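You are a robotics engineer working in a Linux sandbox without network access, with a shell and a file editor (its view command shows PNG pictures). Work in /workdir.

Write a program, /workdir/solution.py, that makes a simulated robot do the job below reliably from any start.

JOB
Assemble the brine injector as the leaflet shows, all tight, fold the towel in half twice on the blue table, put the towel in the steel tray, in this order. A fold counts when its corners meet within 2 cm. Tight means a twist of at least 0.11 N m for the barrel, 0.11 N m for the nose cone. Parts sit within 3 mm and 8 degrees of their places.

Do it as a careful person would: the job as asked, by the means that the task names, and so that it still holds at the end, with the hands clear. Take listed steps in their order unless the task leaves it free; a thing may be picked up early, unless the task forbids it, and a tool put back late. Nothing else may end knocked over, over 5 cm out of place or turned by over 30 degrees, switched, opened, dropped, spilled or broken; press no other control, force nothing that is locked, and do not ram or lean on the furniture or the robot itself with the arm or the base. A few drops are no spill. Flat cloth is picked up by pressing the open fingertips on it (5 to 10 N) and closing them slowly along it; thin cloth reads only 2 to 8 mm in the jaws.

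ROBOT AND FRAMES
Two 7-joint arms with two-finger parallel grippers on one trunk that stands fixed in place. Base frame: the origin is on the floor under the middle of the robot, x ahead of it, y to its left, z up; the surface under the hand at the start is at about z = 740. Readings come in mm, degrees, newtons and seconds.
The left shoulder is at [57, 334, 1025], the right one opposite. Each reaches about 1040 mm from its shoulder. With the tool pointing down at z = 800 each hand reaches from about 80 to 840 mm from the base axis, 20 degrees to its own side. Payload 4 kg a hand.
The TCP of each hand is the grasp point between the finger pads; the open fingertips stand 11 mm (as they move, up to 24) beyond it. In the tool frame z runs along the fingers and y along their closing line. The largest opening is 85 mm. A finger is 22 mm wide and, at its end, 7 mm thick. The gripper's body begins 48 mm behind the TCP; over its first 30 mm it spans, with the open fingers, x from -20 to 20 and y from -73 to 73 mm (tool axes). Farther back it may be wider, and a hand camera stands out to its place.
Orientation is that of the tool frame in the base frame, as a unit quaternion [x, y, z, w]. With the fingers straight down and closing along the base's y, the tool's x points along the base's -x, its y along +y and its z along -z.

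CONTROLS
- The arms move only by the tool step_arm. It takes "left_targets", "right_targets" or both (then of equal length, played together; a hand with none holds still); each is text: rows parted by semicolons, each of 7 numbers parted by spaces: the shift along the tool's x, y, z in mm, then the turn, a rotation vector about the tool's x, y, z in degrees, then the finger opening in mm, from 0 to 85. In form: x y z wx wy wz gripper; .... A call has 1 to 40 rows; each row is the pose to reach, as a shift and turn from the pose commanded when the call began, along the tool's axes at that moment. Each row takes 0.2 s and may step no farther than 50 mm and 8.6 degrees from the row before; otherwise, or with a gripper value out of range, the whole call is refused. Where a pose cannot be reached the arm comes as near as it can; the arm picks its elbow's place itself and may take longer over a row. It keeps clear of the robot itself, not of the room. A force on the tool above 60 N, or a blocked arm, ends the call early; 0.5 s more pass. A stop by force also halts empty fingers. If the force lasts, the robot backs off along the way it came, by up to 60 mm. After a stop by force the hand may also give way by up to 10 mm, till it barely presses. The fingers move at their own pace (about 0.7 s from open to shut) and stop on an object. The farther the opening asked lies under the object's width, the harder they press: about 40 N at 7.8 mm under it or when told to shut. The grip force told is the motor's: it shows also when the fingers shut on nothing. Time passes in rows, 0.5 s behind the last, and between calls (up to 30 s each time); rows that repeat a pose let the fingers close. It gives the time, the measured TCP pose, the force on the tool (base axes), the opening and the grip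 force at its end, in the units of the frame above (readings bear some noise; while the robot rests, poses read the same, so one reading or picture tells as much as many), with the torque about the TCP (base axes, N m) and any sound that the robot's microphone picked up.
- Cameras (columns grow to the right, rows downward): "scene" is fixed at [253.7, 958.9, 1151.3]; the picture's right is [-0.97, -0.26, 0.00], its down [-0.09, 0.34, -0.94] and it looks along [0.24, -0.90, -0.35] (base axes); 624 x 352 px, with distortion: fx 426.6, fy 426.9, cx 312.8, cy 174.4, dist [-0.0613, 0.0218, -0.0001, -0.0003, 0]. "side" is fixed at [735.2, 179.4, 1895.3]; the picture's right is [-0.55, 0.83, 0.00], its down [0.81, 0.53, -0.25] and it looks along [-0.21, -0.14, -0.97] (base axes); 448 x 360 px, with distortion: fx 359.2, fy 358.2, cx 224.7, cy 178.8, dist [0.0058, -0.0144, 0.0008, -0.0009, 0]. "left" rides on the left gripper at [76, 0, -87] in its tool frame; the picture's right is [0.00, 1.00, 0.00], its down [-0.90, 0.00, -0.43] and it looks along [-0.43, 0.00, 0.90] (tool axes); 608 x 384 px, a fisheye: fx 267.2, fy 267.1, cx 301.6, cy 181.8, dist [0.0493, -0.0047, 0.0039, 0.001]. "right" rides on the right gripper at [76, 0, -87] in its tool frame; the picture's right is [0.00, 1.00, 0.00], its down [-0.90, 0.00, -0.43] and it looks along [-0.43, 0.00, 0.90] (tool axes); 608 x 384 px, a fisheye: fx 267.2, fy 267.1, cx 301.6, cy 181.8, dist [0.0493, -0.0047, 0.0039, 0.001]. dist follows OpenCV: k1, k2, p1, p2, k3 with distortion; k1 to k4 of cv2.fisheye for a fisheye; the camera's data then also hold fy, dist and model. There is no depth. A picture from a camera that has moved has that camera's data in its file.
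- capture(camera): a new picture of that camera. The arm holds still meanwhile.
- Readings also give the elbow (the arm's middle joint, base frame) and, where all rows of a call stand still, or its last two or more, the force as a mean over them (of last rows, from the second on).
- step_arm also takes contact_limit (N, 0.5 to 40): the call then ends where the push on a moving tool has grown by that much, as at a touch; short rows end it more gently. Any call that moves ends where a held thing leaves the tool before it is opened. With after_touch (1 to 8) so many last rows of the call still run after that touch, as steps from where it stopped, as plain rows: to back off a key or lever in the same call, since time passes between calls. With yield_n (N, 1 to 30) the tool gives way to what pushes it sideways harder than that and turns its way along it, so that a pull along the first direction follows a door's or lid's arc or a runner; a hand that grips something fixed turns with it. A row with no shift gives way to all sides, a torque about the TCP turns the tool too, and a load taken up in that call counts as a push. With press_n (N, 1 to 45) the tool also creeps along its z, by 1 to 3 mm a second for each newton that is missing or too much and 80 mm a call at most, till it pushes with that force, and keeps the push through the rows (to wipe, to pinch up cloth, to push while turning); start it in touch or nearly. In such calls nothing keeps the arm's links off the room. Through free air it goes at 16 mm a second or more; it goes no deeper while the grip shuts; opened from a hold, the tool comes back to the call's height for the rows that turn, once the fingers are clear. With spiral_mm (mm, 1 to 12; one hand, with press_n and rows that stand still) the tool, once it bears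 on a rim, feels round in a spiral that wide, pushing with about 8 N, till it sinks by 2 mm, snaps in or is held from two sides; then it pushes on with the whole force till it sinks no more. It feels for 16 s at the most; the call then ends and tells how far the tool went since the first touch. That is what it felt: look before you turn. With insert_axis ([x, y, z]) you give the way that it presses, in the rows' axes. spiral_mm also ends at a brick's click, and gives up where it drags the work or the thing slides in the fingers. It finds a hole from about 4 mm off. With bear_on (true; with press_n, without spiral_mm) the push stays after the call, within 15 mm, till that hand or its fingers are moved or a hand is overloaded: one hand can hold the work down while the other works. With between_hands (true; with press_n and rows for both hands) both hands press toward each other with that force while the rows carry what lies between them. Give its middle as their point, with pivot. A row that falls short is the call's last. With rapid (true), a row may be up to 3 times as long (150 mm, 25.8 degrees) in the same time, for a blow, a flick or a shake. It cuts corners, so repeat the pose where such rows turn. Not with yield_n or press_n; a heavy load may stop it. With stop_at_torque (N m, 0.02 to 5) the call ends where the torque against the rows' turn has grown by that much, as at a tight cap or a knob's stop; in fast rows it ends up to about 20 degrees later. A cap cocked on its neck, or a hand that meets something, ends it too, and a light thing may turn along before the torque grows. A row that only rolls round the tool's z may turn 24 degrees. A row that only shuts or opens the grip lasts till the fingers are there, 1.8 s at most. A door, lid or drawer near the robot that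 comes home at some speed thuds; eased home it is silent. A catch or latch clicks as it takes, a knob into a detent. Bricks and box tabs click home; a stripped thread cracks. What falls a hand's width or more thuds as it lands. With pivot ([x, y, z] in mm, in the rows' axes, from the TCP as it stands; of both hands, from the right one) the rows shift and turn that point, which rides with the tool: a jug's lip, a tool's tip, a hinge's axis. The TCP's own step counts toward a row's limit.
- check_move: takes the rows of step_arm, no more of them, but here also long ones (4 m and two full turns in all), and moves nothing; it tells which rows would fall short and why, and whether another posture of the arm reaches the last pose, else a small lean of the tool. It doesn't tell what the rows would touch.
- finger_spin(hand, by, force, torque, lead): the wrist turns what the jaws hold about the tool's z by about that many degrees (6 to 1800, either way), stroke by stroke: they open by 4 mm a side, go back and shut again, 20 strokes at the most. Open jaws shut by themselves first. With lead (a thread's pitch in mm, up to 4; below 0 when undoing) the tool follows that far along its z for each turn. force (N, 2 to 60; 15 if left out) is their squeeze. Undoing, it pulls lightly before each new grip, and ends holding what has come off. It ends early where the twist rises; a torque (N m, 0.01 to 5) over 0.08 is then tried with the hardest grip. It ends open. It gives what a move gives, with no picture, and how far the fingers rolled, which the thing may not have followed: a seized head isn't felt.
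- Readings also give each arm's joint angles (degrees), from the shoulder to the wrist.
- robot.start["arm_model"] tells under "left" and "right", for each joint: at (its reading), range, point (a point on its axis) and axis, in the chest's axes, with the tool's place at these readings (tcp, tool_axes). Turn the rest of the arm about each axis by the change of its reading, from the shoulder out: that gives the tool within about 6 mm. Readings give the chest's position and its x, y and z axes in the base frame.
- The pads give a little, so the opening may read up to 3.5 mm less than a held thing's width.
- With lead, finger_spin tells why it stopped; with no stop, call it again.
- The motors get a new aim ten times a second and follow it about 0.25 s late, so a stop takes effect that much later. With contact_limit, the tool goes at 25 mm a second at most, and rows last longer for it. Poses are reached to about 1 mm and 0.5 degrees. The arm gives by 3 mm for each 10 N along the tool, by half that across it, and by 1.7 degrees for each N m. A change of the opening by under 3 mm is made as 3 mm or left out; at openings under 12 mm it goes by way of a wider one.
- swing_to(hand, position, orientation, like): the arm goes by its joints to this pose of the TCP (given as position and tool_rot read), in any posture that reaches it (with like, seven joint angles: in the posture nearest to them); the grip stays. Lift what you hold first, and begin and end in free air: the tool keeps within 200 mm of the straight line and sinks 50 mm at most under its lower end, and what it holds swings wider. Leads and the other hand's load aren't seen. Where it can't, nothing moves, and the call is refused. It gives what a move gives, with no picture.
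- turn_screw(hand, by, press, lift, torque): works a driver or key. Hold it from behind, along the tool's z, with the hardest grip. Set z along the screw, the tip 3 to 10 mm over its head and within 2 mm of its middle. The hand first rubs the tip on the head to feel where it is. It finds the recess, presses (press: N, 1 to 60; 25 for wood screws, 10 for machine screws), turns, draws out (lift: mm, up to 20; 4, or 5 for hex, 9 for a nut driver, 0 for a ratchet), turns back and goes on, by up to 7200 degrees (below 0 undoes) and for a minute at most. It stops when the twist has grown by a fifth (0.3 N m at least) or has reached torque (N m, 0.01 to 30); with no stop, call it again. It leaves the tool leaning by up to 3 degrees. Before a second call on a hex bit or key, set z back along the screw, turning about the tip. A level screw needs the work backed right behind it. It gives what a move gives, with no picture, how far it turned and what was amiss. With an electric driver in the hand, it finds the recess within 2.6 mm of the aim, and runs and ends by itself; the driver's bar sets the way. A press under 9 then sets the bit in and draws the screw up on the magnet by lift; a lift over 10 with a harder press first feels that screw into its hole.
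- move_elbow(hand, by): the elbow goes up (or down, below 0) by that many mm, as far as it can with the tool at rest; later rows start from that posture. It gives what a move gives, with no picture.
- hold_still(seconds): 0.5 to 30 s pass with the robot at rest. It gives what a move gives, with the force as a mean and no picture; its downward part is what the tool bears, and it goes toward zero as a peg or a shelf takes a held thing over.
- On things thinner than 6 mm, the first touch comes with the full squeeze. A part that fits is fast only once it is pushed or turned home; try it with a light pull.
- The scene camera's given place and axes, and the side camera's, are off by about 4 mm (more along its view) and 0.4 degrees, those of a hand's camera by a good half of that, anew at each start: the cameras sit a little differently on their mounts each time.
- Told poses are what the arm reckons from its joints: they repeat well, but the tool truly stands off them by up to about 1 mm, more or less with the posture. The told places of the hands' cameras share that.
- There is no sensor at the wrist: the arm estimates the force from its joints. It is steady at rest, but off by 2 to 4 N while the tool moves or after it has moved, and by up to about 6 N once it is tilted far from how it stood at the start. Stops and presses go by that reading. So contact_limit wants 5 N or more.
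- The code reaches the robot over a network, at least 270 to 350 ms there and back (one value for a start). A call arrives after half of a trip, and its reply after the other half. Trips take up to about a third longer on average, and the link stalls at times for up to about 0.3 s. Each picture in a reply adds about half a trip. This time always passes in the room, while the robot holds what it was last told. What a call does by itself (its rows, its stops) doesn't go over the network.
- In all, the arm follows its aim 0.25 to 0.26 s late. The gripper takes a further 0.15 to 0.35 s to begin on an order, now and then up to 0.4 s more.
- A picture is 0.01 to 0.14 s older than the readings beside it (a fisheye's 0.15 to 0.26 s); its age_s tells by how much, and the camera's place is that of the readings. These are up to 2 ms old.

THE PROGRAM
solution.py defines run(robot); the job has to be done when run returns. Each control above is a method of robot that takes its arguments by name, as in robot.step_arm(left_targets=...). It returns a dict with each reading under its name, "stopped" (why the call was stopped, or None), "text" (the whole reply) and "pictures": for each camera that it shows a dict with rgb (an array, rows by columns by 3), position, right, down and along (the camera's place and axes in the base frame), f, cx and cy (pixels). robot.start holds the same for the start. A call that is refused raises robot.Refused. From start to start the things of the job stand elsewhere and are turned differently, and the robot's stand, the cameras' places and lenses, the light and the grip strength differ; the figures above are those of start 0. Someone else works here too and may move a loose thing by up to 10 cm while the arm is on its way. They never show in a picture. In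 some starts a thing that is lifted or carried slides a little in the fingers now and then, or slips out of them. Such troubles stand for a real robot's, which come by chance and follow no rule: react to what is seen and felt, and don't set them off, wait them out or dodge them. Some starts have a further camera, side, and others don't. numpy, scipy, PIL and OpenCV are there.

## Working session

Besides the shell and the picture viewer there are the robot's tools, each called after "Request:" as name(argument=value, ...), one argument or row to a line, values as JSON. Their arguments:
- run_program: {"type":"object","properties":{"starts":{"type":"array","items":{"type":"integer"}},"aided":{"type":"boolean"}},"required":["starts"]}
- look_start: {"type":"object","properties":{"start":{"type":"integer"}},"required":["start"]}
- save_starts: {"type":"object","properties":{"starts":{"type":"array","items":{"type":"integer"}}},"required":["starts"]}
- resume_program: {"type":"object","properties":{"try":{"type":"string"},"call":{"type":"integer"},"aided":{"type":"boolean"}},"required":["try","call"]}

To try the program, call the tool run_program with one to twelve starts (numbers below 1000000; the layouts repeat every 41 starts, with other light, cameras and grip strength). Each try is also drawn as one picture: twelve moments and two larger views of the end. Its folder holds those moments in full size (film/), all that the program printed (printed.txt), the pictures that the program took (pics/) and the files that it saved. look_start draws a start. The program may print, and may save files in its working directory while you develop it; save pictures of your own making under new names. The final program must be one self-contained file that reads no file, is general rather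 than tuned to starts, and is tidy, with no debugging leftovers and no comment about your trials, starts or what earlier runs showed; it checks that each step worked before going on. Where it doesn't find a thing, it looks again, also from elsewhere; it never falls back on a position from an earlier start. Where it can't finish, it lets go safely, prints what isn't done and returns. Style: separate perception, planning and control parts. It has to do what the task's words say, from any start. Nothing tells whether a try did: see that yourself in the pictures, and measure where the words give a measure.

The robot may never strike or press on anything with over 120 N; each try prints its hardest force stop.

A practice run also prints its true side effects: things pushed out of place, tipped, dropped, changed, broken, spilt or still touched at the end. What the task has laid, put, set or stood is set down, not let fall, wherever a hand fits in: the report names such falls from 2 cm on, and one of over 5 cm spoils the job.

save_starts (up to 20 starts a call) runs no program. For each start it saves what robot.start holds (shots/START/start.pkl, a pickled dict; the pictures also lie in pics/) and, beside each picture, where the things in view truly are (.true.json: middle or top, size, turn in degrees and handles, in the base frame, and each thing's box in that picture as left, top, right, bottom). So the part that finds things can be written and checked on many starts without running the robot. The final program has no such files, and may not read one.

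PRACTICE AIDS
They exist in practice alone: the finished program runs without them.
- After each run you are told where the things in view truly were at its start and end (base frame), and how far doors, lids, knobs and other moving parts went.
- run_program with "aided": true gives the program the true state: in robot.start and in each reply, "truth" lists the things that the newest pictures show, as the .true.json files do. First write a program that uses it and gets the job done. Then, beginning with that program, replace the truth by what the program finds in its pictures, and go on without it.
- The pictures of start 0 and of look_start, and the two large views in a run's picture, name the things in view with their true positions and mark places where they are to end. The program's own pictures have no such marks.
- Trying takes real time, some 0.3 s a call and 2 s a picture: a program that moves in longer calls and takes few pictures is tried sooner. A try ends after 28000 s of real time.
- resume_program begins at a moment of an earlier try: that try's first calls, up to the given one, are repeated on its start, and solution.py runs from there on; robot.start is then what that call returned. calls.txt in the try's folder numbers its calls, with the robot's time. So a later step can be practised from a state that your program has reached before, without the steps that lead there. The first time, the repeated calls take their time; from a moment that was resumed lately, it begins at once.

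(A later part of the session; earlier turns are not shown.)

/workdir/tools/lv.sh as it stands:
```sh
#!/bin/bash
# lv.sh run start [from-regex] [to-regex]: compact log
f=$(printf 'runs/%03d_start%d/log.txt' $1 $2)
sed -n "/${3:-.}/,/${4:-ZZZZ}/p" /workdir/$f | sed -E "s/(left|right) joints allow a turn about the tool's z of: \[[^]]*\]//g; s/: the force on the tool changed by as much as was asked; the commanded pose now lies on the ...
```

```bash
cd /workdir && cat src/k_assembly.py
```

```text
# ---------------------------------------------------------------------------
# Control: the injector
# ---------------------------------------------------------------------------

class Assembly:
    """Builds the injector part by part. The left hand works; the right one lends its camera."""

    HOVER = 9.0  # over its mouth, where a held part is looked at
    TORQUE, LEAD = 0.2, 1.5

    def __init__(self, rig, scout):
        self.rig, self.scout, self.things = rig, scout, rig.things
        self.hand, self.helper = rig.arms
        self.loose = list(PARTS)

    def run(self):
        for part in PARTS:
            if level_under(self.things[part.name].middle, self.things) > TABLE_Z + 11:
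                self.persist(part, "aside")
        for part in PARTS:
            self.persist(part, "seat")
            self.loose.remove(part)

    def persist(self, part, aim):
        """Move things till this part has been put on its seat, or aside."""
        for _ in range(14):
            try:
                step = self.approach(part, aim == "seat")
                self.carry_out(step)
                if (step.part, step.kind) == (part, aim):
                    return
            except Trouble as trouble:
                if any(arm.load for arm in self.rig.arms):
                    raise
                print(f"At the {part.name}: {trouble}")
                if isinstance(trouble, Bump):
                    self.rig.let_go()
        raise Failure(f"the {part.name} could not be fitted")

    def reach(self, arm, stop, opening, ahead):
        """Go to a (pose, joints); the helper gives way where it has to, its camera still turned to the stand."""
        poses, costs = self.rig.aside(self.rig.other(arm), stop[0].p)
        if arm is self.hand:
            places = lattice((-60, -120), (-300, -380, -460), (210, 280), (-75, -90, -105, -120))
            poses = [Pose(self.things["stand"].pose.p + place[:3], down(place[3], -65)) for place in places] + poses
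            costs = np.append(np.abs(places - places[1]).sum(1) / 150, costs + 5)
        self.rig.lead(arm, [stop], opening, (poses, costs), ahead, stay=True)

    def next_step(self, part, final):
        for missing in self.loose:
            if missing.name not in self.things:
                self.scout.hunt(missing, self.hand.pose.p)
        for arm in self.rig.arms:
            step = plan_step(self.rig.planner, arm, part, self.loose, final and arm is self.hand)
            if step:
                return step
        part.caution = 0.0
        self.scout.reconsider(part, self.hand)
        raise Trouble(f"no hand can get at the {part.name}")

    def approach(self, part, final):
        """Plan the next step, and bring the hand in front of what it is to move, as just seen."""
        near_views = {}
        for attempt in range(6):
            step = self.next_step(part, final)
            threaded = threaded_by(step.part, step.pick.part, self.things["stand"]) > 5
            if step.part not in near_views and not threaded:
                near_views[step.part] = self.scout.close_look(step.arm, step.part, step.pick.back)
            self.reach(step.arm, step.pick.stops[1], step.pick.opening, step.pick.stops)
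            if threaded:
                return step
            if not self.scout.confirm(step.part, [near_views[step.part], self.rig.look(step.arm)]):
                del near_views[step.part]
                continue
            planned, step.pick.part = step.pick.part, matched(step.part, step.pick.part, self.things[step.part.name].pose)
            middles = [pose @ step.part.shape.middle for pose in (planned, step.pick.part)]
            if norm(middles[1] - middles[0]) < 3.5 + attempt / 2 and planned.gap(step.pick.part)[1] < 7 + 3 * attempt:
                return step
        raise Trouble(f"the {part.name} does not stay in its place")

    def carry_out(self, step):
        if step.kind == "push":
            return self.push_along(step)
        self.take(step)
        try:
            return self.fit(step.part, step.place) if step.kind == "seat" else self.set_down(step, step.place)
        except Trouble:
            if step.arm.load:
                rest = self.access_now(step.arm, step.pick.hold, rest_station(self.rig.planner, step.arm, step.part))
                self.set_down(step, rest or step.pick)
            raise

    def push_along(self, step):
        rig, arm, shift = self.rig, step.arm, step.place.part.p - step.pick.part.p
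        if rig.creep(arm, step.pick.tool) and norm(arm.pose.p - step.pick.tool.p) > 3:
            rig.line(arm, step.pick.back, step=10)
            raise Trouble(f"the fingers did not get behind the {step.part.name}")
        rig.feel(arm, arm.pose.shifted(shift + 4 * unit(shift)), 2.5, 12)
        self.things[step.part.name] = step.part.at(step.place.part)
        clear = arm.pose.shifted(-3 * unit(shift))
        rig.line(arm, clear, clear.shifted(step.place.lift * Z), step=10)

    def take(self, step):
        rig, arm, pick = self.rig, step.arm, step.pick
        if norm(arm.pose.p - pick.back.p) > 2:
            rig.line(arm, pick.back, rest=0)
        if not rig.creep(arm, pick.tool) or norm(arm.pose.p - pick.tool.p) < 3:
            rig.set_opening(arm, 0)
            if -4 < arm.width - pick.hold.width < 3:
                del self.things[step.part.name]
                step.part.caution = 0.0
                arm.load = step.part.at(pick.hold.tool.inverse())
                rig.line(arm, arm.pose.shifted(pick.lift * Z), step=8, rest=0)
                return
        self.release(arm, pick)
        step.part.caution = (step.part.caution + 1.5) % 6
        raise Trouble(f"the hand got no hold of the {step.part.name}")

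    def release(self, arm, access):
        arm.load = None
        self.rig.set_opening(arm, access.opening, 4)
        self.rig.line(arm, arm.pose @ Pose(-access.hold.backoff * Z), step=10)

    def set_down(self, step, place):
        self.reach(step.arm, place.stops[2], 0, place.stops)
        self.rig.creep(step.arm, place.tool.shifted(-5 * Z), 12)
        self.things[step.part.name] = step.part.at(place.part)
        self.release(step.arm, place)

    @staticmethod
    def access_now(arm, hold, station):
        """The access to a station with the hold that the hand truly has, or None."""
        accesses, _ = plan_transfer([dataclasses.replace(hold, tool=arm.load.pose.inverse())], [station])
        return accesses and accesses[0]

    def watch_places(self, part, place, variety):
        """Poses from which the helper sees a part enter, as square to the working hand's view as can be."""
        held = place.part.shifted((part.depth + self.HOVER) * Z)
        tool = held @ place.hold.tool
        places = lattice((235, 275, 320), range(-165, -14, 15), (-85, -72, -60, -45))
        poses = [viewpoint(held.p, distance, down(*angles), 15) for distance, *angles in places]
        points = held.p + np.concatenate([5 * Lathe.CIRCLE[::12] + level * Z for level in (-18, -9, 0, 5)])
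        screens = [Body(hand_shape(place.hold.width), tool), self.things["stand"], self.things["leaflet"]]
        own = unit((tool @ CAMERA.p - held.p) * [1, 1, 0])
        costs = [8 * unseen(points, pose, screens) + 5 * (unit((pose.p - held.p) * [1, 1, 0]) @ own) ** 2 for pose in poses]
        return poses, costs + places @ vec(1 / 50, 0, 1 / 30) + variety * self.rig.chance.random(len(poses))

    def stand_views(self, part, pose):
        return StandViews([self.rig.look(arm) for arm in self.rig.arms], self.things, part, pose)

    def fit(self, part, place):
        """Put the held part on its seat and make it fast."""
        rig, hand, clicks = self.rig, self.hand, self.rig.clicks
        for attempt in range(2 if part.sheer or part.bore else 4):
            rig.lead(hand, place.stops[2:], 0, self.watch_places(part, place, attempt), place.stops)
            seat = seat_pose(part, self.things["stand"])
            with contextlib.suppress(Slip):
                mouth = self.line_up(part, place)
                if mouth is None:
                    place = self.access_now(hand, place.hold, seat_station(rig.planner, hand, part))
                    if place is None:
                        raise Trouble(f"the {part.name} has slid too far in the fingers")
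                    continue
                seat = mouth.shifted((part.seat - part.entry) * Z)
                if not self.insert(part, mouth):
                    continue
                if part.joint == "push":
                    self.press(clicks)
            break
        else:
            if part.bore and mouth:
                part.ends_known, hand.load = True, part.at(upended(part, hand.load.pose))
            raise Trouble(f"the {part.name} does not go on")
        slipped = hand.load is None
        self.release(hand, place)
        if part.joint == "loose" or (slipped and rig.clicks == clicks):
            self.check(part, seat)
        if part.joint == "screw":
            self.screw(part, seat)
        if part.joint == "push" and rig.clicks == clicks:
            self.press_down(part, seat, clicks)
        if part.joint != "loose":
            body, support = self.stand_views(part, seat).seated(seat)
            self.things[part.name] = part.at(body.pose if support > 0.3 else seat)

    def bring(self, pose, step, limit=6.0):
        """Move the held part to a pose; tells whether something was touched on the way."""
        return self.rig.feel(self.hand, pose @ self.hand.load.pose.inverse(), step, limit)

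    def held_pose(self):
        return self.hand.pose @ self.hand.load.pose

    def line_up(self, part, place):
        """Bring the held part close over what takes it. Returns the pose in which it enters, or None if it has slid."""
        hand, mouth = self.hand, place.part.shifted(part.depth * Z)
        for _ in range(3):
            if self.bring(mouth.shifted(self.HOVER * Z), 5, 8):
                self.rig.line(hand, hand.pose.shifted(self.HOVER * Z))
            seen = self.stand_views(part, self.held_pose())
            held = seen.held(self.held_pose(), hand.pose)
            hand.load, mouth = part.at(hand.pose.inverse() @ held.pose), Pose(seen.mouth(), mouth.R)
            if max(place.hold.tool.gap(hand.load.pose.inverse())) > 5:
                return None
            if norm((mouth.p - held.pose.p)[:2]) < 2.5 and mouth.gap(held.pose)[1] < 2.5:
                break
        return mouth

    def insert(self, part, mouth):
        """Lower the held part through its mouth on to its seat; tells whether it got there. If not, it is lifted out."""
        home = mouth.p[2] - part.depth + (9 if part.slide else 4.5)
        legs = [(5.5, 1.5), (2.5, 1.5), (-5, 1), (17 - part.depth, 4), (-part.depth - 10 * (not part.slide), 1.2)]
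        while legs and mouth:
            goal, step = mouth.shifted(legs[0][0] * Z), legs[0][1]
            if goal.p[2] > self.held_pose().p[2] - 1 or not self.bring(goal, step, 5.5 + step / 2):
                del legs[0]
            elif self.held_pose().p[2] < home:
                break
            else:
                rim, mouth = mouth, self.feel_for_way(part, mouth)
        if self.held_pose().p[2] < home:
            return True
        self.rig.line(self.hand, self.hand.pose.shifted(((mouth or rim).p[2] + self.HOVER - self.held_pose().p[2]) * Z), step=5)
        return False

    def feel_for_way(self, part, mouth):
        """Get the held part past where it has caught. Returns the mouth as it was felt, or None."""
        rig, hand, caught = self.rig, self.hand, self.held_pose().p[2]
        if not part.probes:
            rig.play({hand: [(hand.aim, 0)] * 2}, press_n=8, spiral_mm=3.5, insert_axis=(-hand.pose.R[2]).tolist())
            return Pose(vec(*self.held_pose().p[:2], mouth.p[2]), mouth.R) if self.held_pose().p[2] < caught - 2 else None
        for probe in part.probes:
            tried = mouth.shifted(self.things["stand"].pose.R @ vec(*probe, 0))
            tool = tried.shifted((caught - mouth.p[2]) * Z) @ hand.load.pose.inverse()
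            rig.line(hand, hand.aim.shifted(2.5 * Z), tool.shifted(2.5 * Z), step=3, rest=0)
            rig.feel(hand, tool.shifted(-7 * Z), 1.2)
            if self.held_pose().p[2] < caught - 3.5:
                return tried
        return None

    def press(self, clicks):
        """Press down ever harder till a click is heard, or the hand sinks without one."""
        start = self.hand.pose.p[2]
        for stroke in (10, 4, 4, 4, 3):
            if self.rig.clicks > clicks or self.hand.pose.p[2] < start - 6:
                return
            self.rig.line(self.hand, self.hand.aim.shifted(-stroke * Z), step=1.2, rest=0, contact_limit=30)

    def press_down(self, part, seat, clicks):
        """Press a part home with the fingertips on it."""
        self.things[part.name] = part.at(seat)
        access = plan_press(self.rig.planner, self.hand, part, seat)
        if access:
            self.reach(self.hand, access.stops[2], access.hold.width, access.stops)
            self.rig.creep(self.hand, access.tool.shifted(-8 * Z), 18)
            self.press(clicks)
            self.rig.line(self.hand, access.over, step=8)
            self.rig.line(self.hand, access.over)
        if self.rig.clicks == clicks:
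            self.check(part, seat)
            print(f"The {part.name} is on its seat, but it did not click")

    def screw(self, part, seat):
        """Take a part that sits on its thread from above, and turn it till it is tight."""
        rig, hand = self.rig, self.hand
        self.things[part.name] = part.at(seat.shifted(2 * Z))
        access, turned = plan_spin(rig.planner, hand, part, self.things[part.name].pose), 0.0
        if access is None:
            raise Failure(f"the hand can't get over the {part.name}")
        rolls = [(access.tool @ Pose(np.zeros(3), turn(Z, roll)), access.joints[0]) for roll in range(0, 360, 45)]
        rig.lead(hand, access.stops[1:2], access.opening, self.watch_places(part, access, 0), rolls, stay=True)
        rig.creep(hand, access.tool)
        for _ in range(7):
            rolled, stopped = self.spin(max(900 - turned, 90), self.TORQUE)
            turned += rolled
            if stopped and turned < 300:
                self.spin(-turned - 120, 0.5)
                turned = 0.0
            elif rolled < 20 if stopped else turned > 860:
                break
        rig.line(hand, hand.pose.shifted(access.hold.backoff * Z).turned(from_rotvec(access.lean)), step=10)
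        if not stopped or not turned:
            if part.either_way_up:
                part.ends_known, self.things[part.name] = True, part.at(upended(part, seat))
            raise Trouble(f"the thread of the {part.name} does not take")

    def spin(self, angle, torque):
        """Turn what lies between the fingers. Returns by how much, and whether the twist rose to this torque."""
        stopped = self.rig.call("finger_spin", hand=self.hand.name, by=angle, force=20, torque=torque, lead=math.copysign(self.LEAD, angle))
        self.hand.opening, self.hand.aim = min(self.hand.width, 85), self.hand.pose
        return float(re.search(r"fingers rolled: -?([\d.]+)", self.rig.reply["text"])[1]), "twist" in str(stopped)

    def check(self, part, seat):
        """See that a part lies on its seat; in doubt, look again from nearer by."""
        self.things[part.name] = part.at(seat)
        for closer in (False, True):
            views = [self.scout.close_look(self.hand, part, self.hand.pose) if closer else self.rig.look(self.hand)]
            body, support = StandViews(views + [self.rig.look(self.helper)], self.things, part, seat).seated(seat)
            if support > 0.33 and body.pose.p[2] < seat.p[2] + (3 if part.joint == "loose" else 5):
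                self.things[part.name] = part.at(body.pose)
                return
        self.things[part.name] = part.at(body.pose)
        if support <= 0.33:
            del self.things[part.name]
        raise Trouble(f"the {part.name} is not on its seat")
```

```bash
cd /workdir && cat src/h_plan2.py
```

```text
# ---------------------------------------------------------------------------
# Planning: how to hold a part
# ---------------------------------------------------------------------------

@dataclasses.dataclass(eq=False)
class Hold:
    tool: Pose  # in the part's frame
    width: float
    slant: tuple  # (azimuth, tilt) of the fingers against the part's axis
    backoff: float  # how far the open hand draws back till it is clear of the part
    cost: float


@dataclasses.dataclass
class Access:
    """The hand at a part, where it takes it up or lets it go."""

    hold: Hold
    part: Pose
    opening: float
    lift: float
    cost: float
    joints: np.ndarray = None  # rows: at the part, drawn back, lifted
    lean: tuple = (0, 0, 0)  # of the hand once it is drawn back

    @property
    def tool(self):
        return self.part @ self.hold.tool

    @property
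    def back(self):
        return (self.tool @ Pose(-self.hold.backoff * Z)).turned(from_rotvec(self.lean))

    @property
    def over(self):
        return self.tool.shifted(self.lift * Z)

    @property
    def stops(self):
        return list(zip((self.tool, self.back, self.over), self.joints))


def shortfall(value, enough):
    """From 1 at nothing to 0 at enough."""
    return np.maximum(1 - value / enough, 0) ** 2


@functools.cache
def holds_of(part):
    """The ways in which the pads get a fair hold of a part."""
    holds = {}
    tilts = (0, 12, 24, 35, 45, 55, 70, 90, 110, 135)[:8 if part in (COLLAR, SPRING) else 10]
    for grip in part.grips:
        tip, line = fingertip(grip.width), lattice([0], [grip.wing], spaced(grip.low, grip.high, 0.5))
        spots = lattice(np.linspace(grip.high, grip.low, 5), (0, -7, 7), (2, 3.5, 5, 8, 12, 18))
        for slant in itertools.product(grip.azimuths, {sign * tilt for tilt in tilts for sign in (1, -1)}):
            R = down(*slant)
            for height, aside, depth in spots:
                tool = Pose(vec(0, grip.wing, height) - R @ vec(aside, 0, tip - depth), R)
                local = tool.inverse() @ line
                touched = local[(np.abs(local[:, 0]) < 10) & (local[:, 2] < tip - 1) & (local[:, 2] > tip - 35)]
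                key = (grip, slant, *np.rint(tool.p @ R / min(1.5, (grip.high - grip.low) / 7)))
                if len(touched) < 7 or key in holds:
                    continue
                x, _, z = touched.mean(0)
                cost = (3 * shortfall(len(touched) / 2, 12) + shortfall(len(touched) / 2, 26) + (x / 8) ** 2
                        + 8 * shortfall(tip - local[np.abs(local[:, 0]) < 10, 2].min(), 6) + max(tip - z - 16, 0) / 4
                        + abs(slant[1]) / 40 + grip.cost)
                backoff = np.clip(tip - (tool.inverse() @ part.shape.vertices)[:, 2].min() + 25, 45, 95)
                holds[key] = Hold(tool, grip.width, slant, backoff, cost)
        for key in [key for key in holds if key[0] is grip]:
            balls = placed_at(hand_balls(grip.width + 2), [holds[key].tool])[0]
            if (part.shape.distance(balls[:, :3]) - balls[:, 3] * np.where(balls[:, 3] > 5, 1.15, 1)).min() < 0.5:
                del holds[key]
    return list(holds.values())


def end_holds_of(part):
    """Holds from end to end, which are good only for putting a lying part elsewhere."""
    length, R = part.shape.height, down(0, 90) @ turn(Z, 90)
    return [Hold(Pose(part.shape.middle - R @ vec(aside, 0, fingertip(length) - depth), R), length, (), 55, 8 - depth / 2 + abs(aside) / 4)
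            for aside in range(-8, 9, 2) for depth in (2, 4) if length < 72]


def presses_of(part):
    """The lowest edge of the shut fingers on a part's top. The needle goes between them, and they bear on its hub."""
    width, top = (7.0, 19.5) if part is NEEDLE else (0.0, part.shape.height)
    slants = [(down(0, tilt), tilt) for tilt in (0, 12, -12, 24, -24, 35, -35, 55, -55)]
    return [Hold(Pose(top * Z - R @ vec(-11 * np.sign(R[2, 0]), 0, fingertip(width)), R), width, (0, tilt), 45, abs(tilt) / 12)
            for R, tilt in slants]


def likenesses(part, pose, either_way=True):
    """The poses in which a part looks the same; the first has its y level."""
    if part.wings:
        return [pose @ Pose(np.zeros(3), turn(Z, spin)) for spin in (0, 180)]
    poses = [pose] + [upended(part, pose)] * (part.either_way_up and either_way and not part.ends_known)
    return [one @ Pose(np.zeros(3), turn(Z, bearing(one.R[2]) + spin)) for one in poses for spin in range(0, 360, 15)]


class Station:
    """One end of a transfer: the poses a part may have there, and how far it is lifted from them."""

    def __init__(self, planner, arm, part, poses, lift=40.0, costs=0.0, caution=0.0):
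        self.planner, self.arm, self.part, self.poses, self.lift, self.caution = planner, arm, part, poses, lift, caution
        self.costs = np.zeros(len(poses)) + costs
        self.p, self.R = np.array([pose.p for pose in poses]), np.array([pose.R for pose in poses])
        self.guesses = {}

    def guess(self, holds):
        """For each hold and pose a first guess of the cost, from the arm's reach and the table alone."""
        fresh = {hold.slant: hold for hold in sorted(holds, key=lambda hold: -hold.cost) if hold.slant not in self.guesses}
        for slant, hold in fresh.items():
            tools = [pose @ hold.tool for pose in self.poses]
            spans = np.array([norm(t.p - self.arm.kinematics.hand * t.R[:, 2] - self.arm.kinematics.shoulder) for t in tools])
            usable = np.flatnonzero((spans < 760) & (self.R[:, 2] @ hold.tool.R[:, 2] < 0.3))
            cost = np.full(len(tools), np.inf)
            if len(usable):
                cost[usable] = np.minimum(self.arm.kinematics.postures([tools[i] for i in usable])[1].min(1), 8)
            self.guesses[slant] = cost + self.costs + self.skew(self.R @ hold.tool.R)
        lowest = [self.p[:, 2] + ((hold.tool @ hand_balls(hold.width)[:, :3]) @ self.R[:, 2].T - hand_balls(hold.width)[:, 3:]).min(0)
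                  for hold in holds]
        return np.where(np.array(lowest) > TABLE_Z + 1, [self.guesses[hold.slant] for hold in holds], np.inf)

    @staticmethod
    def skew(R):
        """What it costs that the fingers don't close on a level line."""
        return (R[:, 2, 1] / 0.25) ** 2

    def crowding(self, opening, p, R, shifts):
        """What it costs that the hand comes near things, at these poses and shifted from them."""
        balls = hand_balls(opening) + np.outer(hand_balls(opening)[:, 3] > 20, (0, 0, 0, 7))
        balls = np.concatenate([placed(balls, p + shift, R) for shift in shifts], 1)
        things = self.planner.things
        plate, forks = (Body(shape, things["stand"].pose) for shape in (PLATE, FORKS))
        others = [forks, *self.planner.obstacles("table", "board", "stand", "towel", self.part.name)]
        levels, others = (gaps(balls, bodies, enough + self.caution).min(1) - self.caution
                          for bodies, enough in (([things["board"], plate], 6), (others, 8)))
        levels = np.minimum(levels, gaps(balls, [things["table"]], 6).min(1))
        towel = gaps(balls, [things["towel"]], 10).min(1)
        cost = 2 * shortfall(levels, 6) + 4 * shortfall(others, 8) + np.minimum(1 - towel / 10, 2)
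        return np.where((levels > 1) & (others > 1.2), cost, np.inf)

    def best(self, hold, guesses):
        """The cheapest access with this hold, or None."""
        rows = np.argsort(guesses)[:min(np.isfinite(guesses).sum(), 48)]
        p, R = self.p[rows] + self.R[rows] @ hold.tool.p, self.R[rows] @ hold.tool.R
        cost = self.crowding(hold.width, p, R, [rise * Z for rise in (0, min(15, self.lift), self.lift / 2, self.lift)])
        rows, p, R, cost = (values[np.isfinite(cost)] for values in (rows, p, R, cost))
        if not len(rows):
            return None
        back = [-way * R[:, :, 2] for way in (0, 10, 22, hold.backoff)]
        openings = np.minimum(hold.width + vec(13, 6), 85)
        spread = np.array([self.crowding(opening, p, R, back) + extra for opening, extra in zip(openings, (0, 1.5))])
        cost = cost + spread.min(0) + self.skew(R)
        for i in np.argsort(cost + guesses[rows])[:4]:
            access = Access(hold, self.poses[rows[i]], openings[spread[:, i].argmin()], self.lift, cost[i] + self.costs[rows[i]])
            if np.isfinite(cost[i]):
                access.joints, strain = self.planner.posture(self.arm, [access.tool, access.back, access.over])
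                if np.isfinite(strain):
                    return dataclasses.replace(access, cost=access.cost + strain)
        return None


def plan_transfer(holds, stations, patience=40):
    """The cheapest accesses to the stations that share one hold, or None."""
    guesses = [station.guess(holds) for station in stations]
    bounds = np.array([hold.cost for hold in holds]) + sum(guess.min(1) for guess in guesses)
    best, least = None, np.inf
    for i in np.argsort(bounds):
        patience -= best is not None
        if bounds[i] >= least - 0.2 or not patience:
            break
        accesses = []
        for station, guess in zip(stations, guesses):
            if None not in accesses:
                accesses.append(station.best(holds[i], guess[i]))
        cost = np.inf if None in accesses else holds[i].cost + sum(access.cost for access in accesses)
        if cost < least:
            best, least = accesses, cost
    return best, least


def matched(part, old, new):
    """Of the poses in which the part looks as at the new one, that nearest to the old."""
    if part.wings:
        return min(likenesses(part, new), key=lambda pose: old.gap(pose)[1])
    axis = new.R[:, 2] * (np.sign(new.R[:, 2] @ old.R[:, 2]) if part.either_way_up or part.ends_known else 1)
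    R = align(old.R[:, 2], axis) @ old.R
    return Pose(new @ part.shape.middle - R @ part.shape.middle, R)


def seat_pose(part, stand):
    return stand.pose @ Pose(vec(part.place, 0, part.seat))


def seat_station(planner, arm, part):
    """The hand had best not look along the same line as its helper."""
    poses = likenesses(part, seat_pose(part, planner.things["stand"]).shifted(part.slide * Z), False)
    return Station(planner, arm, part, poses, part.depth + 35, [0.8 * pose.R[1, 0] ** 2 for pose in poses])


def threaded_by(part, pose, stand):
    """How far a part has got on to what takes it."""
    above = pose @ part.shape.middle - seat_pose(part, stand) @ part.shape.middle
    return max(part.entry - part.seat - above[2], 0) if norm(above[:2]) < 6 and above[2] > -4 else 0


def pick_station(planner, arm, part, pose):
    return Station(planner, arm, part, likenesses(part, pose), 40 + threaded_by(part, pose, planner.things["stand"]), 0, part.caution)


def plan_press(planner, arm, part, pose):
    """The access to a part that is to be pressed home from above, or None."""
    accesses, _ = plan_transfer(presses_of(part), [Station(planner, arm, part, likenesses(part, pose), 55 + 30 * (part is NEEDLE))])
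    return accesses and accesses[0]


def plan_spin(planner, arm, part, pose):
    """The access from straight above to a part on its thread, or None. Leaning as it rises spares the arm's reach."""
    hold = min((hold for hold in holds_of(part) if hold.slant == (0, 0) and abs(hold.tool.p[0]) < 1), key=lambda hold: hold.cost)
    lean = 7 * unit(np.cross(Z, arm.kinematics.shoulder - pose.p))
    accesses = [Access(hold, spun, hold.width + 16, 10, 0, lean=lean) for spun in likenesses(part, pose, False)]
    for access in accesses:
        access.joints, access.cost = planner.posture(arm, [access.tool, access.back, access.over])
    return min((access for access in accesses if access.joints is not None), key=lambda access: access.cost, default=None)


def free_spot(things, part):
    """A place on the table with room round it and in easy reach."""
    spots = things["stand"].pose @ lattice(range(-260, 61, 15), range(-230, 331, 15), [8])
    others = [body for name, body in things.items() if name not in ("table", "table top", part.name)]
    room = gaps(np.pad(spots, ((0, 0), (0, 1))), others, 150) - part.shape.extent
    rim = (TABLE_TOP.vertices.max(0) - np.abs(things["table top"].pose.inverse() @ spots))[:, :2].min(1) - part.shape.extent
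    cost = 12 * shortfall(room, 65) + 12 * shortfall(rim, 55) + np.linalg.norm((spots - vec(490, 280, 0))[:, :2] / (90, 200), axis=1)
    return spots[cost.argmin()]


def rest_station(planner, arm, part):
    """Ways to set a part down in a free place, at what it costs the first arm to get it from there on to its seat."""
    spot, seat, poses, costs = free_spot(planner.things, part), seat_station(planner, planner.arms[0], part), [], []
    lies = [(np.eye(3), 2.0 * (part.shape.height > 45))]
    lies += [(turn(Z, yaw) @ turn(Y, 90), 6.0 * part.wings) for yaw in range(0, 180 if part in (COLLAR, SPRING) else 360, 45)]
    for R, risk in lies:
        pick = pick_station(planner, seat.arm, part, resting(part, spot, R, TABLE_Z))
        poses += pick.poses
        costs += [risk + min(plan_transfer(holds_of(part), [pick, seat], 8)[1], 30)] * len(pick.poses)
    return Station(planner, arm, part, poses, costs=costs)


@dataclasses.dataclass
class Transfer:
    arm: Arm
    part: Part
    pick: Access
    place: Access
    kind: str  # "seat", "aside", or "push" with the fingers shut


def plan_push(planner, arm, part):
    """Pushing a part along with the shut fingers, out of a tight spot to where it can be taken, or None."""
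    body, options = planner.things[part.name], []
    station, points = pick_station(planner, arm, part, body.pose), body.pose @ part.shape.samples(6)
    shut, floor = Hold(Pose(np.zeros(3)), 0.0, (), 70, 0), level_under(body.middle, planner.things)
    for angle, length in itertools.product(range(0, 360, 30), (25, 42, 65, 90)):
        way = planner.things["stand"].pose.R @ heading(angle)
        track = np.pad(points + spaced(0, length, 6)[:, None, None] * way, ((0, 0), (0, 0), (0, 1)))
        rubbing = -gaps(track + (0, 0, 2, 0), planner.obstacles(part.name, "towel"), 0).min()
        behind = vec(*body.middle[:2], floor + 3.5) - (((body.middle - points) @ way).max() + 13) * way
        tools = [Pose(behind + aside * np.cross(Z, way), down(bearing(way) + yaw)) @ Pose(-fingertip(0) * Z)
                 for aside in range(-10, 11) for yaw in (90, 270)]
        shifts = [*np.outer((15, 40, 70), Z), *np.outer(spaced(0, length + 5, 7), way), (length + 5) * way + 40 * Z]
        costs = station.crowding(0.0, np.array([t.p for t in tools]), np.array([t.R for t in tools]), shifts)
        shift = length * way
        options += [(cost + rubbing + norm((t.p - behind)[:2]) / 5 + length / 20, t, shift) for cost, t in zip(costs, tools) if rubbing < 7]
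    tried = []
    for cost, tool, shift in sorted(options, key=lambda option: option[0]):
        joints, _ = planner.posture(arm, [tool, tool.shifted(70 * Z), tool.shifted(shift)]) if cost < np.inf else (None, 0)
        if joints is not None and not any(shift is other for other in tried):
            tried.append(shift)
            moved, hold = body.pose.shifted(shift), dataclasses.replace(shut, tool=body.pose.inverse() @ tool)
            if plan_transfer(holds_of(part) + end_holds_of(part), [pick_station(planner, arm, part, moved)], 1)[0]:
                return Transfer(arm, part, *(Access(hold, pose, 0.0, 70, cost, joints) for pose in (body.pose, moved)), "push")
    return None


def plan_step(planner, arm, part, loose, final):
    """The next transfer towards getting a part on to its seat (final) or just elsewhere, or None.

    It may be a detour by a free place, the removal of a loose neighbour that is in the way, or a push."""
    def pick(subject):
        return pick_station(planner, arm, subject, planner.things[subject.name].pose)

    def detour(subject):
        return plan_transfer(holds_of(subject) + end_holds_of(subject), [pick(subject), rest_station(planner, arm, subject)])

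    def distance(other):
        return planner.things[other.name].distance(planner.things[part.name].pose @ part.shape.vertices).min()

    direct, cost = plan_transfer(holds_of(part), [pick(part), seat_station(planner, arm, part)]) if final else (None, np.inf)
    aside, total = detour(part) if cost > 9 else (None, np.inf)
    if direct or aside:
        return Transfer(arm, part, *aside, "aside") if total + 2 < cost else Transfer(arm, part, *direct, "seat")
    for other in sorted((other for other in loose if other is not part and other.name in planner.things), key=distance):
        aside = distance(other) < 25 and detour(other)[0]
        if aside:
            return Transfer(arm, other, *aside, "aside")
    return plan_push(planner, arm, part)
```

```bash
cd /workdir && tools/lv.sh 14 28 | cut -c1-240 | grep -vE "^(capture|rows|swing)" | head -170
```

```text
START 28 1798361565.4301207
 #1 check left hand would fall short: row 23, 24, 25, 26 (row 23: joint 6, 7 at its end (1 is at the shoulder); short by 8.0 mm and 149.0 degrees; another posture of the arm reaches the last pose)
right hand would fall short: row 23, 24, 25, 26 (row 23: joint 4, 6 at its end (1 is at the shoulder); short by 6
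 #2 check left hand would fall short: row 23, 24, 25, 26 (row 23: joint 6, 7 at its end (1 is at the shoulder); short by 8.0 mm and 149.0 degrees; another posture of the arm reaches the last pose)
 #3 swing_to t=11.0 l [ 698.8 408.8 1065.1] F[-0.3 -1.4 -1.2] w85.1 q176 dq 2
 #4 check right hand would fall short: row 23, 24, 25, 26 (row 23: joint 4, 6 at its end (1 is at the shoulder); short by 6.0 mm and 198.0 degrees; another posture of the arm reaches the last pose)
 #5 swing_to t=22.2 r [ 698.7 -91.1 1065.1] F[ 1.9 -2.1 -0.1] w85.1 q195 dq 1
 #6 v001_left_survey.pkl
 #7 v002_right_survey.pkl
TRAY [ 579.6 -330.2 740. ] -25 0.93 None
FURN [('table top', [730.0, 75.0], 0.75), ('board', [590.0, 472.0], 0.91), ('tray', [580.0, -330.0], 0.93), ('leaflet', [802.0, 67.0], 0.96), ("leaflet's foot", [802.0, 67.0], 0.96), ('stand', [680.0, 320.0], 0.94)]
 #9 t=31.6 l [698.2 434.7 941.1] F[ 2.6 -1.1 -0.9] w85.1 rows 4 q20 
 #10 v003_left_survey.pkl
 #12 t=34.6 l [548.5 434.8 940.4] F[ 3.5 0.5 -1.1] w85.1 rows 5 q34 
 #13 v004_left_survey.pkl
 #15 t=37.4 l [408.8 434.3 941. ] F[ 3.4 -0.2 -0.5] w85.1 rows 4 q23 
 #16 v005_left_survey.pkl
 #18 t=41.6 l [667.8 319. 917.7] F[ 0.6 -1.9 -1.2] w85.1 rows 8 q58 
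 #19 v006_left_survey.pkl
 #21 t=46.2 l [668.2 321.2 917.1] F[ 1.6 0. -2.1] w85.1 rows 10 q63 
 #22 v007_left_survey.pkl
SEARCH winged cap [890.9 378.6 747.5] 0.73 cpu 1.3 truth [890.0, 378.0, 747.0] t0 y-100 z[740.0, 755.0]
SEARCH nose cone [432.9 405.2 760.4] 0.84 cpu 1.4 truth [434.0, 405.0, 761.0] t17 y-84 z[737.0, 785.0]
SEARCH piston [649.1 217.2 749.5] 0.94 cpu 1.6 truth [649.0, 217.0, 749.0] t0 y123 z[740.0, 759.0]
SEARCH dose collar [565.8 417.5 757. ] 0.88 cpu 1.0 truth [566.0, 417.0, 757.0] t0 y-59 z[750.0, 764.0]
SEARCH needle guard [543. 265.3 748.4] 0.82 cpu 1.4 truth [543.0, 264.0, 747.0] t90 y-100 z[740.0, 754.0]
SEARCH needle [649.7 437.7 781. ] 0.40 cpu 4.0 truth [650.0, 437.0, 781.0] t0 y-90 z[750.0, 812.0]
SEARCH plunger [714.4 471.1 809.5] 0.41 cpu 7.2 truth [715.0, 470.0, 809.0] t0 y-90 z[750.0, 869.0]
SEARCH wide nozzle [697.5 558.7 747.5] 0.69 cpu 2.0 truth [697.0, 557.0, 747.0] t90 y-88 z[740.0, 755.0]
SEARCH barrel [433.9 312.7 756.5] 0.60 cpu 10.2 truth [435.0, 313.0, 756.0] t90 y75 z[740.0, 773.0]
SEARCH return spring [685.8 -65. 746.3] 0.41 cpu 7.8 truth [622.0, 348.0, 766.0] t0 y128 z[752.0, 780.0]
SURVEY t=46 stand [664.5 320.6 781.2] [-0. -0. 1.] -
SURVEY t=46 winged cap [890.9 378.6 747.5] [-0. 0. 1.] truth [890.0, 378.0, 747.0] t0 y-100 z[740.0, 755.0]
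SURVEY t=46 nose cone [432.9 405.2 760.4] [-0.2 -0.3 0.9] truth [434.0, 405.0, 761.0] t17 y-84 z[737.0, 785.0]
SURVEY t=46 piston [649.1 217.2 749.5] [-0. 0. 1.] truth [649.0, 217.0, 749.0] t0 y123 z[740.0, 759.0]
SURVEY t=46 dose collar [565.8 417.5 757. ] [0. 0. 1.] truth [566.0, 417.0, 757.0] t0 y-59 z[750.0, 764.0]
SURVEY t=46 needle guard [543. 265.3 748.4] [0.2 1. 0.1] truth [543.0, 264.0, 747.0] t90 y-100 z[740.0, 754.0]
SURVEY t=46 needle [649.7 437.7 781. ] [ 0. -0. 1.] truth [650.0, 437.0, 781.0] t0 y-90 z[750.0, 812.0]
SURVEY t=46 plunger [714.4 471.1 809.5] [0. 0. 1.] truth [715.0, 470.0, 809.0] t0 y-90 z[750.0, 869.0]
SURVEY t=46 wide nozzle [697.5 558.7 747.5] [ 0. -1. 0.] truth [697.0, 557.0, 747.0] t90 y-88 z[740.0, 755.0]
SURVEY t=46 barrel [433.9 312.7 756.5] [0.2 1. 0. ] truth [435.0, 313.0, 756.0] t90 y75 z[740.0, 773.0]
SURVEY t=46 return spring [685.8 -65. 746.3] [0.6 0.8 0. ] truth [622.0, 348.0, 766.0] t0 y128 z[752.0, 780.0]
===== plunger seat t=46
STEP cpu 2.7 left plunger seat (240, 0) hold [ 0. 0. 115.6] costs [0. 0. 0.] open 21.0 21.0 pick z [-0. -0. -1.] place z [ 0. 0. -1.]
 #24 t=80.8 l [662.3 514.1 832.8] F[ 2. 0.2 -1.1] w85.1 rows 14 q68 
 #25 v008_left_plunger-look.pkl
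 #27 t=87.2 l [714.1 471.1 918.6] F[ 2.1 1. -0.9] w21.7 rows 19 q60 
 #28 v009_left_plunger-look.pkl
SEEN plunger [714.9 470.2 807.8] [0. 0. 1.] scores 0.45 0.43 truth [715.0, 470.0, 809.0] t0 y-90 z[750.0, 869.0]
 #29 t=89.4 l [716.1 471. 916.5] F[ 0.9 -0.4 1.2] w21.7 rows 1 q2 
 #30 t=92.1 l [715.6 470.7 871.2] F[ 3.6 -1.2 -1.7] w21.7 cl8 rows 9 q6 
 #31 t=94.2 l [715.6 471.1 864.7] F[ 3.2 -0.2 -0.9] w21.7 cl6.0 rows 6 q1 
 #32 t=95.8 l [715.5 470.7 863.9] F[ 3.2 -0.8 -0.6] w8.0 rows 1 q0 
 #33 t=97.7 l [715.4 470.5 904.6] F[-0.3 -0.2 -1.9] w8.0 rows 5 q5 
TAKEN width 8.0
 #35 t=104.2 l [679.6 320.6 973.8] F[ 3.5 -1.4 -1.4] w8.0 r [537.7 282.6 846.1] F[ 1.3 -4.6 0.3] w85.1 rows 25 q185 
 #36 t=106.4 l [679.7 320.4 947. ] F[ 1.3 -0.2 -1.1] w8.0 cl8 rows 6 q4 
 bottom [680.1 320.6 91.4] 
 #37 v010_left_plunger-align.pkl
 #38 v011_right_plunger-align.pkl
HELD plunger [680.1 321.5 891.6] [-0. 0. 1.] change [ 1. -0.4 -0.8] [-0.1 -0.5 0.2] off [-0.5 -0.6 -9.1] known [0.92, 0.92, 0.95, 0.95] cpu 1.9 truth [680.0, 321.0, 893.0] t0 y89 z[833.0, 953.0]
MOUTH [679.5 320.6 823. ]
 #39 t=111.1 l [679.9 319.5 943.9] F[ 1.7 0.2 -1.2] w8.0 cl6.25 rows 3 q0 
 bottom [680.3 320.2 89. ] 
 #40 t=112.6 l [678.9 319.1 939.9] F[ 1.5 -1.3 -0.9] w8.0 cl6.25 rows 3 q1 
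 bottom [679.3 321.2 85.1] 
 #41 t=115.1 l [679. 318.9 932.8] F[ 0.9 -0.8 -0.3] w8.0 cl6.0 rows 8 q1 
 bottom [679.4 321. 78. ] 
 #42 t=118.5 l [679.2 318.5 884.3] F[ 2.3 -0.7 0.2] w8.0 cl7.5 rows 13 q7 
 bottom [679.9 320. 29.5] 
 #43 t=123.6 l [679.6 318.7 865.9] F[2.1 0.1 1. ] w8.0 cl6.1 rows 23 q2 stopped in row 21 (left hand) TOUCH 
 bottom [679.8 320.2 11.1] TOUCH
INSERT True [679.8 320.2 11.1]
 #44 t=125.9 l [678.9 319.3 865.7] F[ 2.2 -0.3 0.1] w20.9 rows 4 q0 
 #45 t=128.2 l [678.3 318.6 918.3] F[ 1.3 -0.8 -0.9] w20.9 rows 7 q7 
 #46 v012_left_plunger-done.pkl
 #47 v013_right_plunger-done.pkl
SEATED plunger [680.1 320.7 13.1] rise 1.1 sup 0.63 truth [680.0, 320.0, 811.0] t0 y89 z[752.0, 871.0]
===== dose collar seat t=128
STEP cpu 0.4 left dose collar seat (0, -12) hold [ 4.3 0. 27.5] costs [0.8 1.1 4.7] open 34.0 34.0 pick z [ 0. 0.2 -1. ] place z [ 0. 0.2 -1. ]
 #49 t=135.7 l [555.9 361.8 803.9] F[ 0.2 -1.8 0.9] w24.7 r [ 412.5 -19.6 1060.4] F[ 1. -2.2 -0.8] w85.1 rows 19 q98 
 #50 v014_left_dose-collar-look.pkl
 #52 t=139.1 l [565.2 404.3 821.6] F[ 2.6 -0.1 -0.4] w33.4 rows 7 q31 
 #53 v015_left_dose-collar-look.pkl
SEEN dose collar [565.7 416.5 757. ] [-0. 0. 1.] scores 0.88 0.91 truth [566.0, 417.0, 757.0] t0 y-59 z[750.0, 764.0]
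 #54 t=142.5 l [564.6 410.6 784.2] F[ 0.7 -0.6 -2. ] w33.4 cl8 rows 8 q5 
 #55 t=144.6 l [565.2 412. 777.7] F[ 1.6 -1.3 -0.2] w33.4 cl6.0 rows 6 q1 
 #56 t=146.3 l [565. 412.3 777.6] F[ 1.6 -1.5 -0.1] w20.5 rows 1 q0 
 #57 t=148.4 l [565.3 412.3 817.7] F[ 2.5 -1.6 -0.5] w20.5 rows 6 q5 
TAKEN width 20.5
 #59 t=153.8 l [678.9 316.8 933.1] F[ 2.7 -0.7 0.3] w20.5 r [538.1 282.9 859.4] F[ 4.4 -6.3 -0.3] w85.1 rows 19 q106 
 #60 t=155.8 l [679.1 316.8 906.8] F[ 1.9 -1.2 1. ] w20.5 cl8 rows 6 q3 
 bottom [679.8 321. 139.3] 
 #61 v016_left_dose-collar-align.pkl
 #62 v017_right_dose-collar-align.pkl
HELD dose collar [679.9 321.7 887.7] [0. 0. 1.] change [ 1. -0.1 -1.2] [-0. -0. -0.] off [-0.1 -0.9 -8.7] known [0.77, 0.88, 0.7, 0.96] cpu 0.2 truth [680.0, 321.0, 887.0] t0 y-67 z[880.0, 894.0]
MOUTH [679.7 320.9 872. ]
 #63 t=158.8 l [679.6 316. 903.4] F[ 0.9 -1.6 0.2] w20.5 cl6.25 rows 3 q1 
 bottom [680.6 321.1 137.3] 
 #64 t=160.1 l [679. 316.2 900.6] F[ 0.6 -0.1 1.1] w20.5 cl6.25 rows 2 q0 
 bottom [680. 321.3 134.5] 
 #65 t=162.6 l [679.2 315.4 893.3] F[1.3 2.2 1.1] w20.5 cl6.0 rows 8 q1 
 bottom [680.2 320.5 127.2] 
 #66 t=166.2 l [678.1 316. 837.5] F[1.6 0.1 0.4] w20.5 cl7.5 rows 14 q6 
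 bottom [678.9 320.9 71.4] 
 #67 t=169.9 l [678.8 316.1 821.4] F[ 2.5 -0.1 0.1] w20.5 cl6.1 rows 14 q2 
 bottom [679.7 321.2 55.3] 
INSERT True [679.7 321.2 55.3]
 #68 t=172.1 l [678.8 316.1 821.4] F[2.4 0. 0.3] w34.6 rows 4 q0 
 #69 t=174.3 l [677.2 306.8 865.7] F[ 1.6 -1. -0.6] w34.6 rows 6 q5 
 #70 v018_left_dose-collar-done.pkl
 #71 v019_right_dose-collar-done.pkl
SEATED dose collar [679.2 321.1 27.1] rise -1.9 sup 0.80 truth [680.0, 321.0, 775.0] t0 y-75 z[768.0, 782.0]
===== return spring seat t=174
STEP cpu 3.3 left return spring aside () hold [-22. 8. 14.] costs [ 9. 2.2 30.2] open 41.0 41.0 pick z [ 0.2 -0.1 -1. ] place z [ 0. -0. -1.]
 #73 t=182.4 l [691. -27. 847.2] F[ 0.9 0.5 -1.2] w34.6 rows 9 q31 
 #74 v020_left_return-spring-look.pkl
 #76 t=188.0 l [675.6 -58.3 823. ] F[ 2.5 -1.8 -1.3] w41.4 rows 18 q90 
 #77 v021_left_return-spring-look.pkl
HUNT return spring [685.8 -65. 746.3] truth [622.0, 348.0, 766.0] t0 y128 z[752.0, 780.0]
 #79 t=196.0 l [ 470.4 285.1 1059.8] F[ 2.4 -1.5 -0.9] w41.4 r [634.6 -65.5 932.4] F[ 3.3 -3.1 0.6] w85.1 rows 26 q114 
 #80 v022_right_return-spring-hunt.pkl
SEARCH return spring [ 505.7 -136.4 746.3] 0.41 cpu 3.1 truth [622.0, 348.0, 766.0] t0 y128 z[752.0, 780.0]
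STEP cpu 3.6 left return spring aside (0, -55) hold [21.3 0. 27.4] costs [3. 6.7 4.7] open 26.5 26.5 pick z [ 0.3 -0.5 -0.8] place z [-0.4 -0.7 -0.6]
 #82 t=209.0 l [ 465.7 -136.9 847.1] F[ 2.7 -1.7 -0.1] w41.4 rows 21 q67 
 #83 v023_left_return-spring-hunt.pkl
 #85 t=212.9 l [ 481.2 -105. 804.4] F[ 3.3 -1.2 -0.7] w26.2 rows 10 q42 
 #86 v024_left_return-spring-hunt.pkl
HUNT return spring [ 505.7 -136.4 746.3] truth [622.0, 348.0, 766.0] t0 y128 z[752.0, 780.0]
 #88 t=218.4 l [ 365. 213.8 1060.2] F[ 4.1 -0.7 0.9] w26.2 r [ 455.1 -136.4 931.3] F[ 0.7 -3.7 -1.5] w85.1 rows 14 q88 
 #89 v025_right_return-spring-hunt.pkl
SEARCH return spring [ 529.1 -186. 746.3] 0.45 cpu 1.6 truth [622.0, 348.0, 766.0] t0 y128 z[752.0, 780.0]
STEP cpu 3.7 None
STEP cpu 3.5 None
 #91 t=232.3 l [ 556.7 -162.1 807.8] F[ 1.7 1.3 -1.2] w26.2 r [ 467. -512.2 1061. ] F[ 0.6 -2.8 -1.8] w85.1 rows 14 q77 
 #92 v026_left_return-spring-hunt.pkl
 #94 t=236.8 l [ 517. -181.5 817.8] F[ 1.9 -3.2 -0.7] w26.2 rows 12 q47 
 #95 v027_left_return-spring-hunt.pkl
PRINT At the return spring: no hand can get at the return spring
STEP cpu 3.6 left return spring aside () hold [-20. 8. 14.] costs [ 8. 4.9 31.1] open 41.0 41.0 pick z [ 0. -0. -1.] place z [ 0. -0. -1.]
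 #97 t=243.9 l [ 529.6 -179.4 829.3] F[ 1.2 -1.7 -2. ] w26.2 rows 4 q23 
 #98 v028_left_return-spring-hunt.pkl
 #99 check left hand would fall short: row 23, 24, 25, 26, 27, 28, 29, 30, 31, 32, 33, 34, 35, 36, 37, 38 (row 23: joint 7 at its end (1 is at the shoulder); short by 2.0 mm and 131.0 degrees; another posture of the arm reaches the last pos
 #100 swing_to t=259.2 l [ 490. -185.8 883.3] F[ 3.2 -1. -0.9] w26.2 q259 dq 1
 #101 swing_to t=260.7 l [ 538.7 -178. 833. ] F[ 1.6 -1. 0.4] w26.2 q8 dq 3
 #102 t=262.1 l [ 539.3 -178.4 833.2] F[ 1. -1.9 -0.4] w41.4 rows 1 q0 
 #103 v029_left_return-spring-hunt.pkl
HUNT return spring [ 538.7 -186.8 758.2] truth [622.0, 348.0, 766.0] t0 y128 z[752.0, 780.0]
 #105 t=266.9 l [ 399.2 164.1 1060. ] F[ 2.7 -1.1 -0.5] w41.4 r [ 487.2 -186.8 931. ] F[-0.6 -2.7 1.3] w85.1 rows 11 q55 
 #106 v030_right_return-spring-hunt.pkl
SEARCH return spring [ 644.4 -237.9 746.3] 0.46 cpu 1.9 truth [622.0, 348.0, 766.0] t0 y128 z[752.0, 780.0]
STEP cpu 4.0 None
STEP cpu 4.0 None
 #108 t=282.4 l [ 591.2 -219.4 793.2] F[ 2. -0.7 0.5] w41.4 r [ 470.2 -549.9 1060.1] F[ 1.5 -1.9 -1.2] w85.1 rows 14 q68 
 #109 v031_left_return-spring-hunt.pkl
 #111 t=285.8 l [ 609.7 -225.9 807.8] F[ 1.9 -3.2 0. ] w41.4 rows 6 q43 
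 #112 v032_left_return-spring-hunt.pkl
PRINT At the return spring: no hand can get at the return spring
STEP cpu 4.1 None
STEP cpu 3.0 right return spring aside () hold [-22. 8. 14.] costs [ 9. 4.7 30.2] open 41.0 41.0 pick z [-0. 0. -1.] place z [ 0. -0. -1.]
 #114 t=297.7 l [ 470.2 115.7 1060.5] F[ 1.1 0.2 -1.1] w41.4 r [ 656.1 -232.8 817.4] F[ 1.8 -0.4 -0.6] w85.1 rows 11 q54 
 #115 v033_right_return-spring-hunt.pkl
 #117 t=301.4 r [ 649.5 -230.3 822.6] F[ 1.3 -0.4 -0.8] w41.0 rows 7 q40 
 #118 v034_right_return-spring-hunt.pkl
HUNT return spring [ 646.5 -237.7 746.3] truth [622.0, 348.0, 766.0] t0 y128 z[752.0, 780.0]
 #120 t=306.4 r [ 595.6 -237.1 931.4] F[ 1.7 -1.5 2.7] w85.1 rows 9 q60 
 #121 v035_right_return-spring-hunt.pkl
SEARCH return spring [ 725.6 -277. 746.3] 0.47 cpu 2.0 truth [622.0, 348.0, 766.0] t0 y128 z[752.0, 780.0]
STEP cpu 4.2 None
STEP cpu 4.1 right return spring push () hold [-21.6 -11.7 40.7] costs [0. 7.8 7.8] open 0.0 0.0 pick z [ 0. -0. -1.] place z [ 0. -0. -1.]
```

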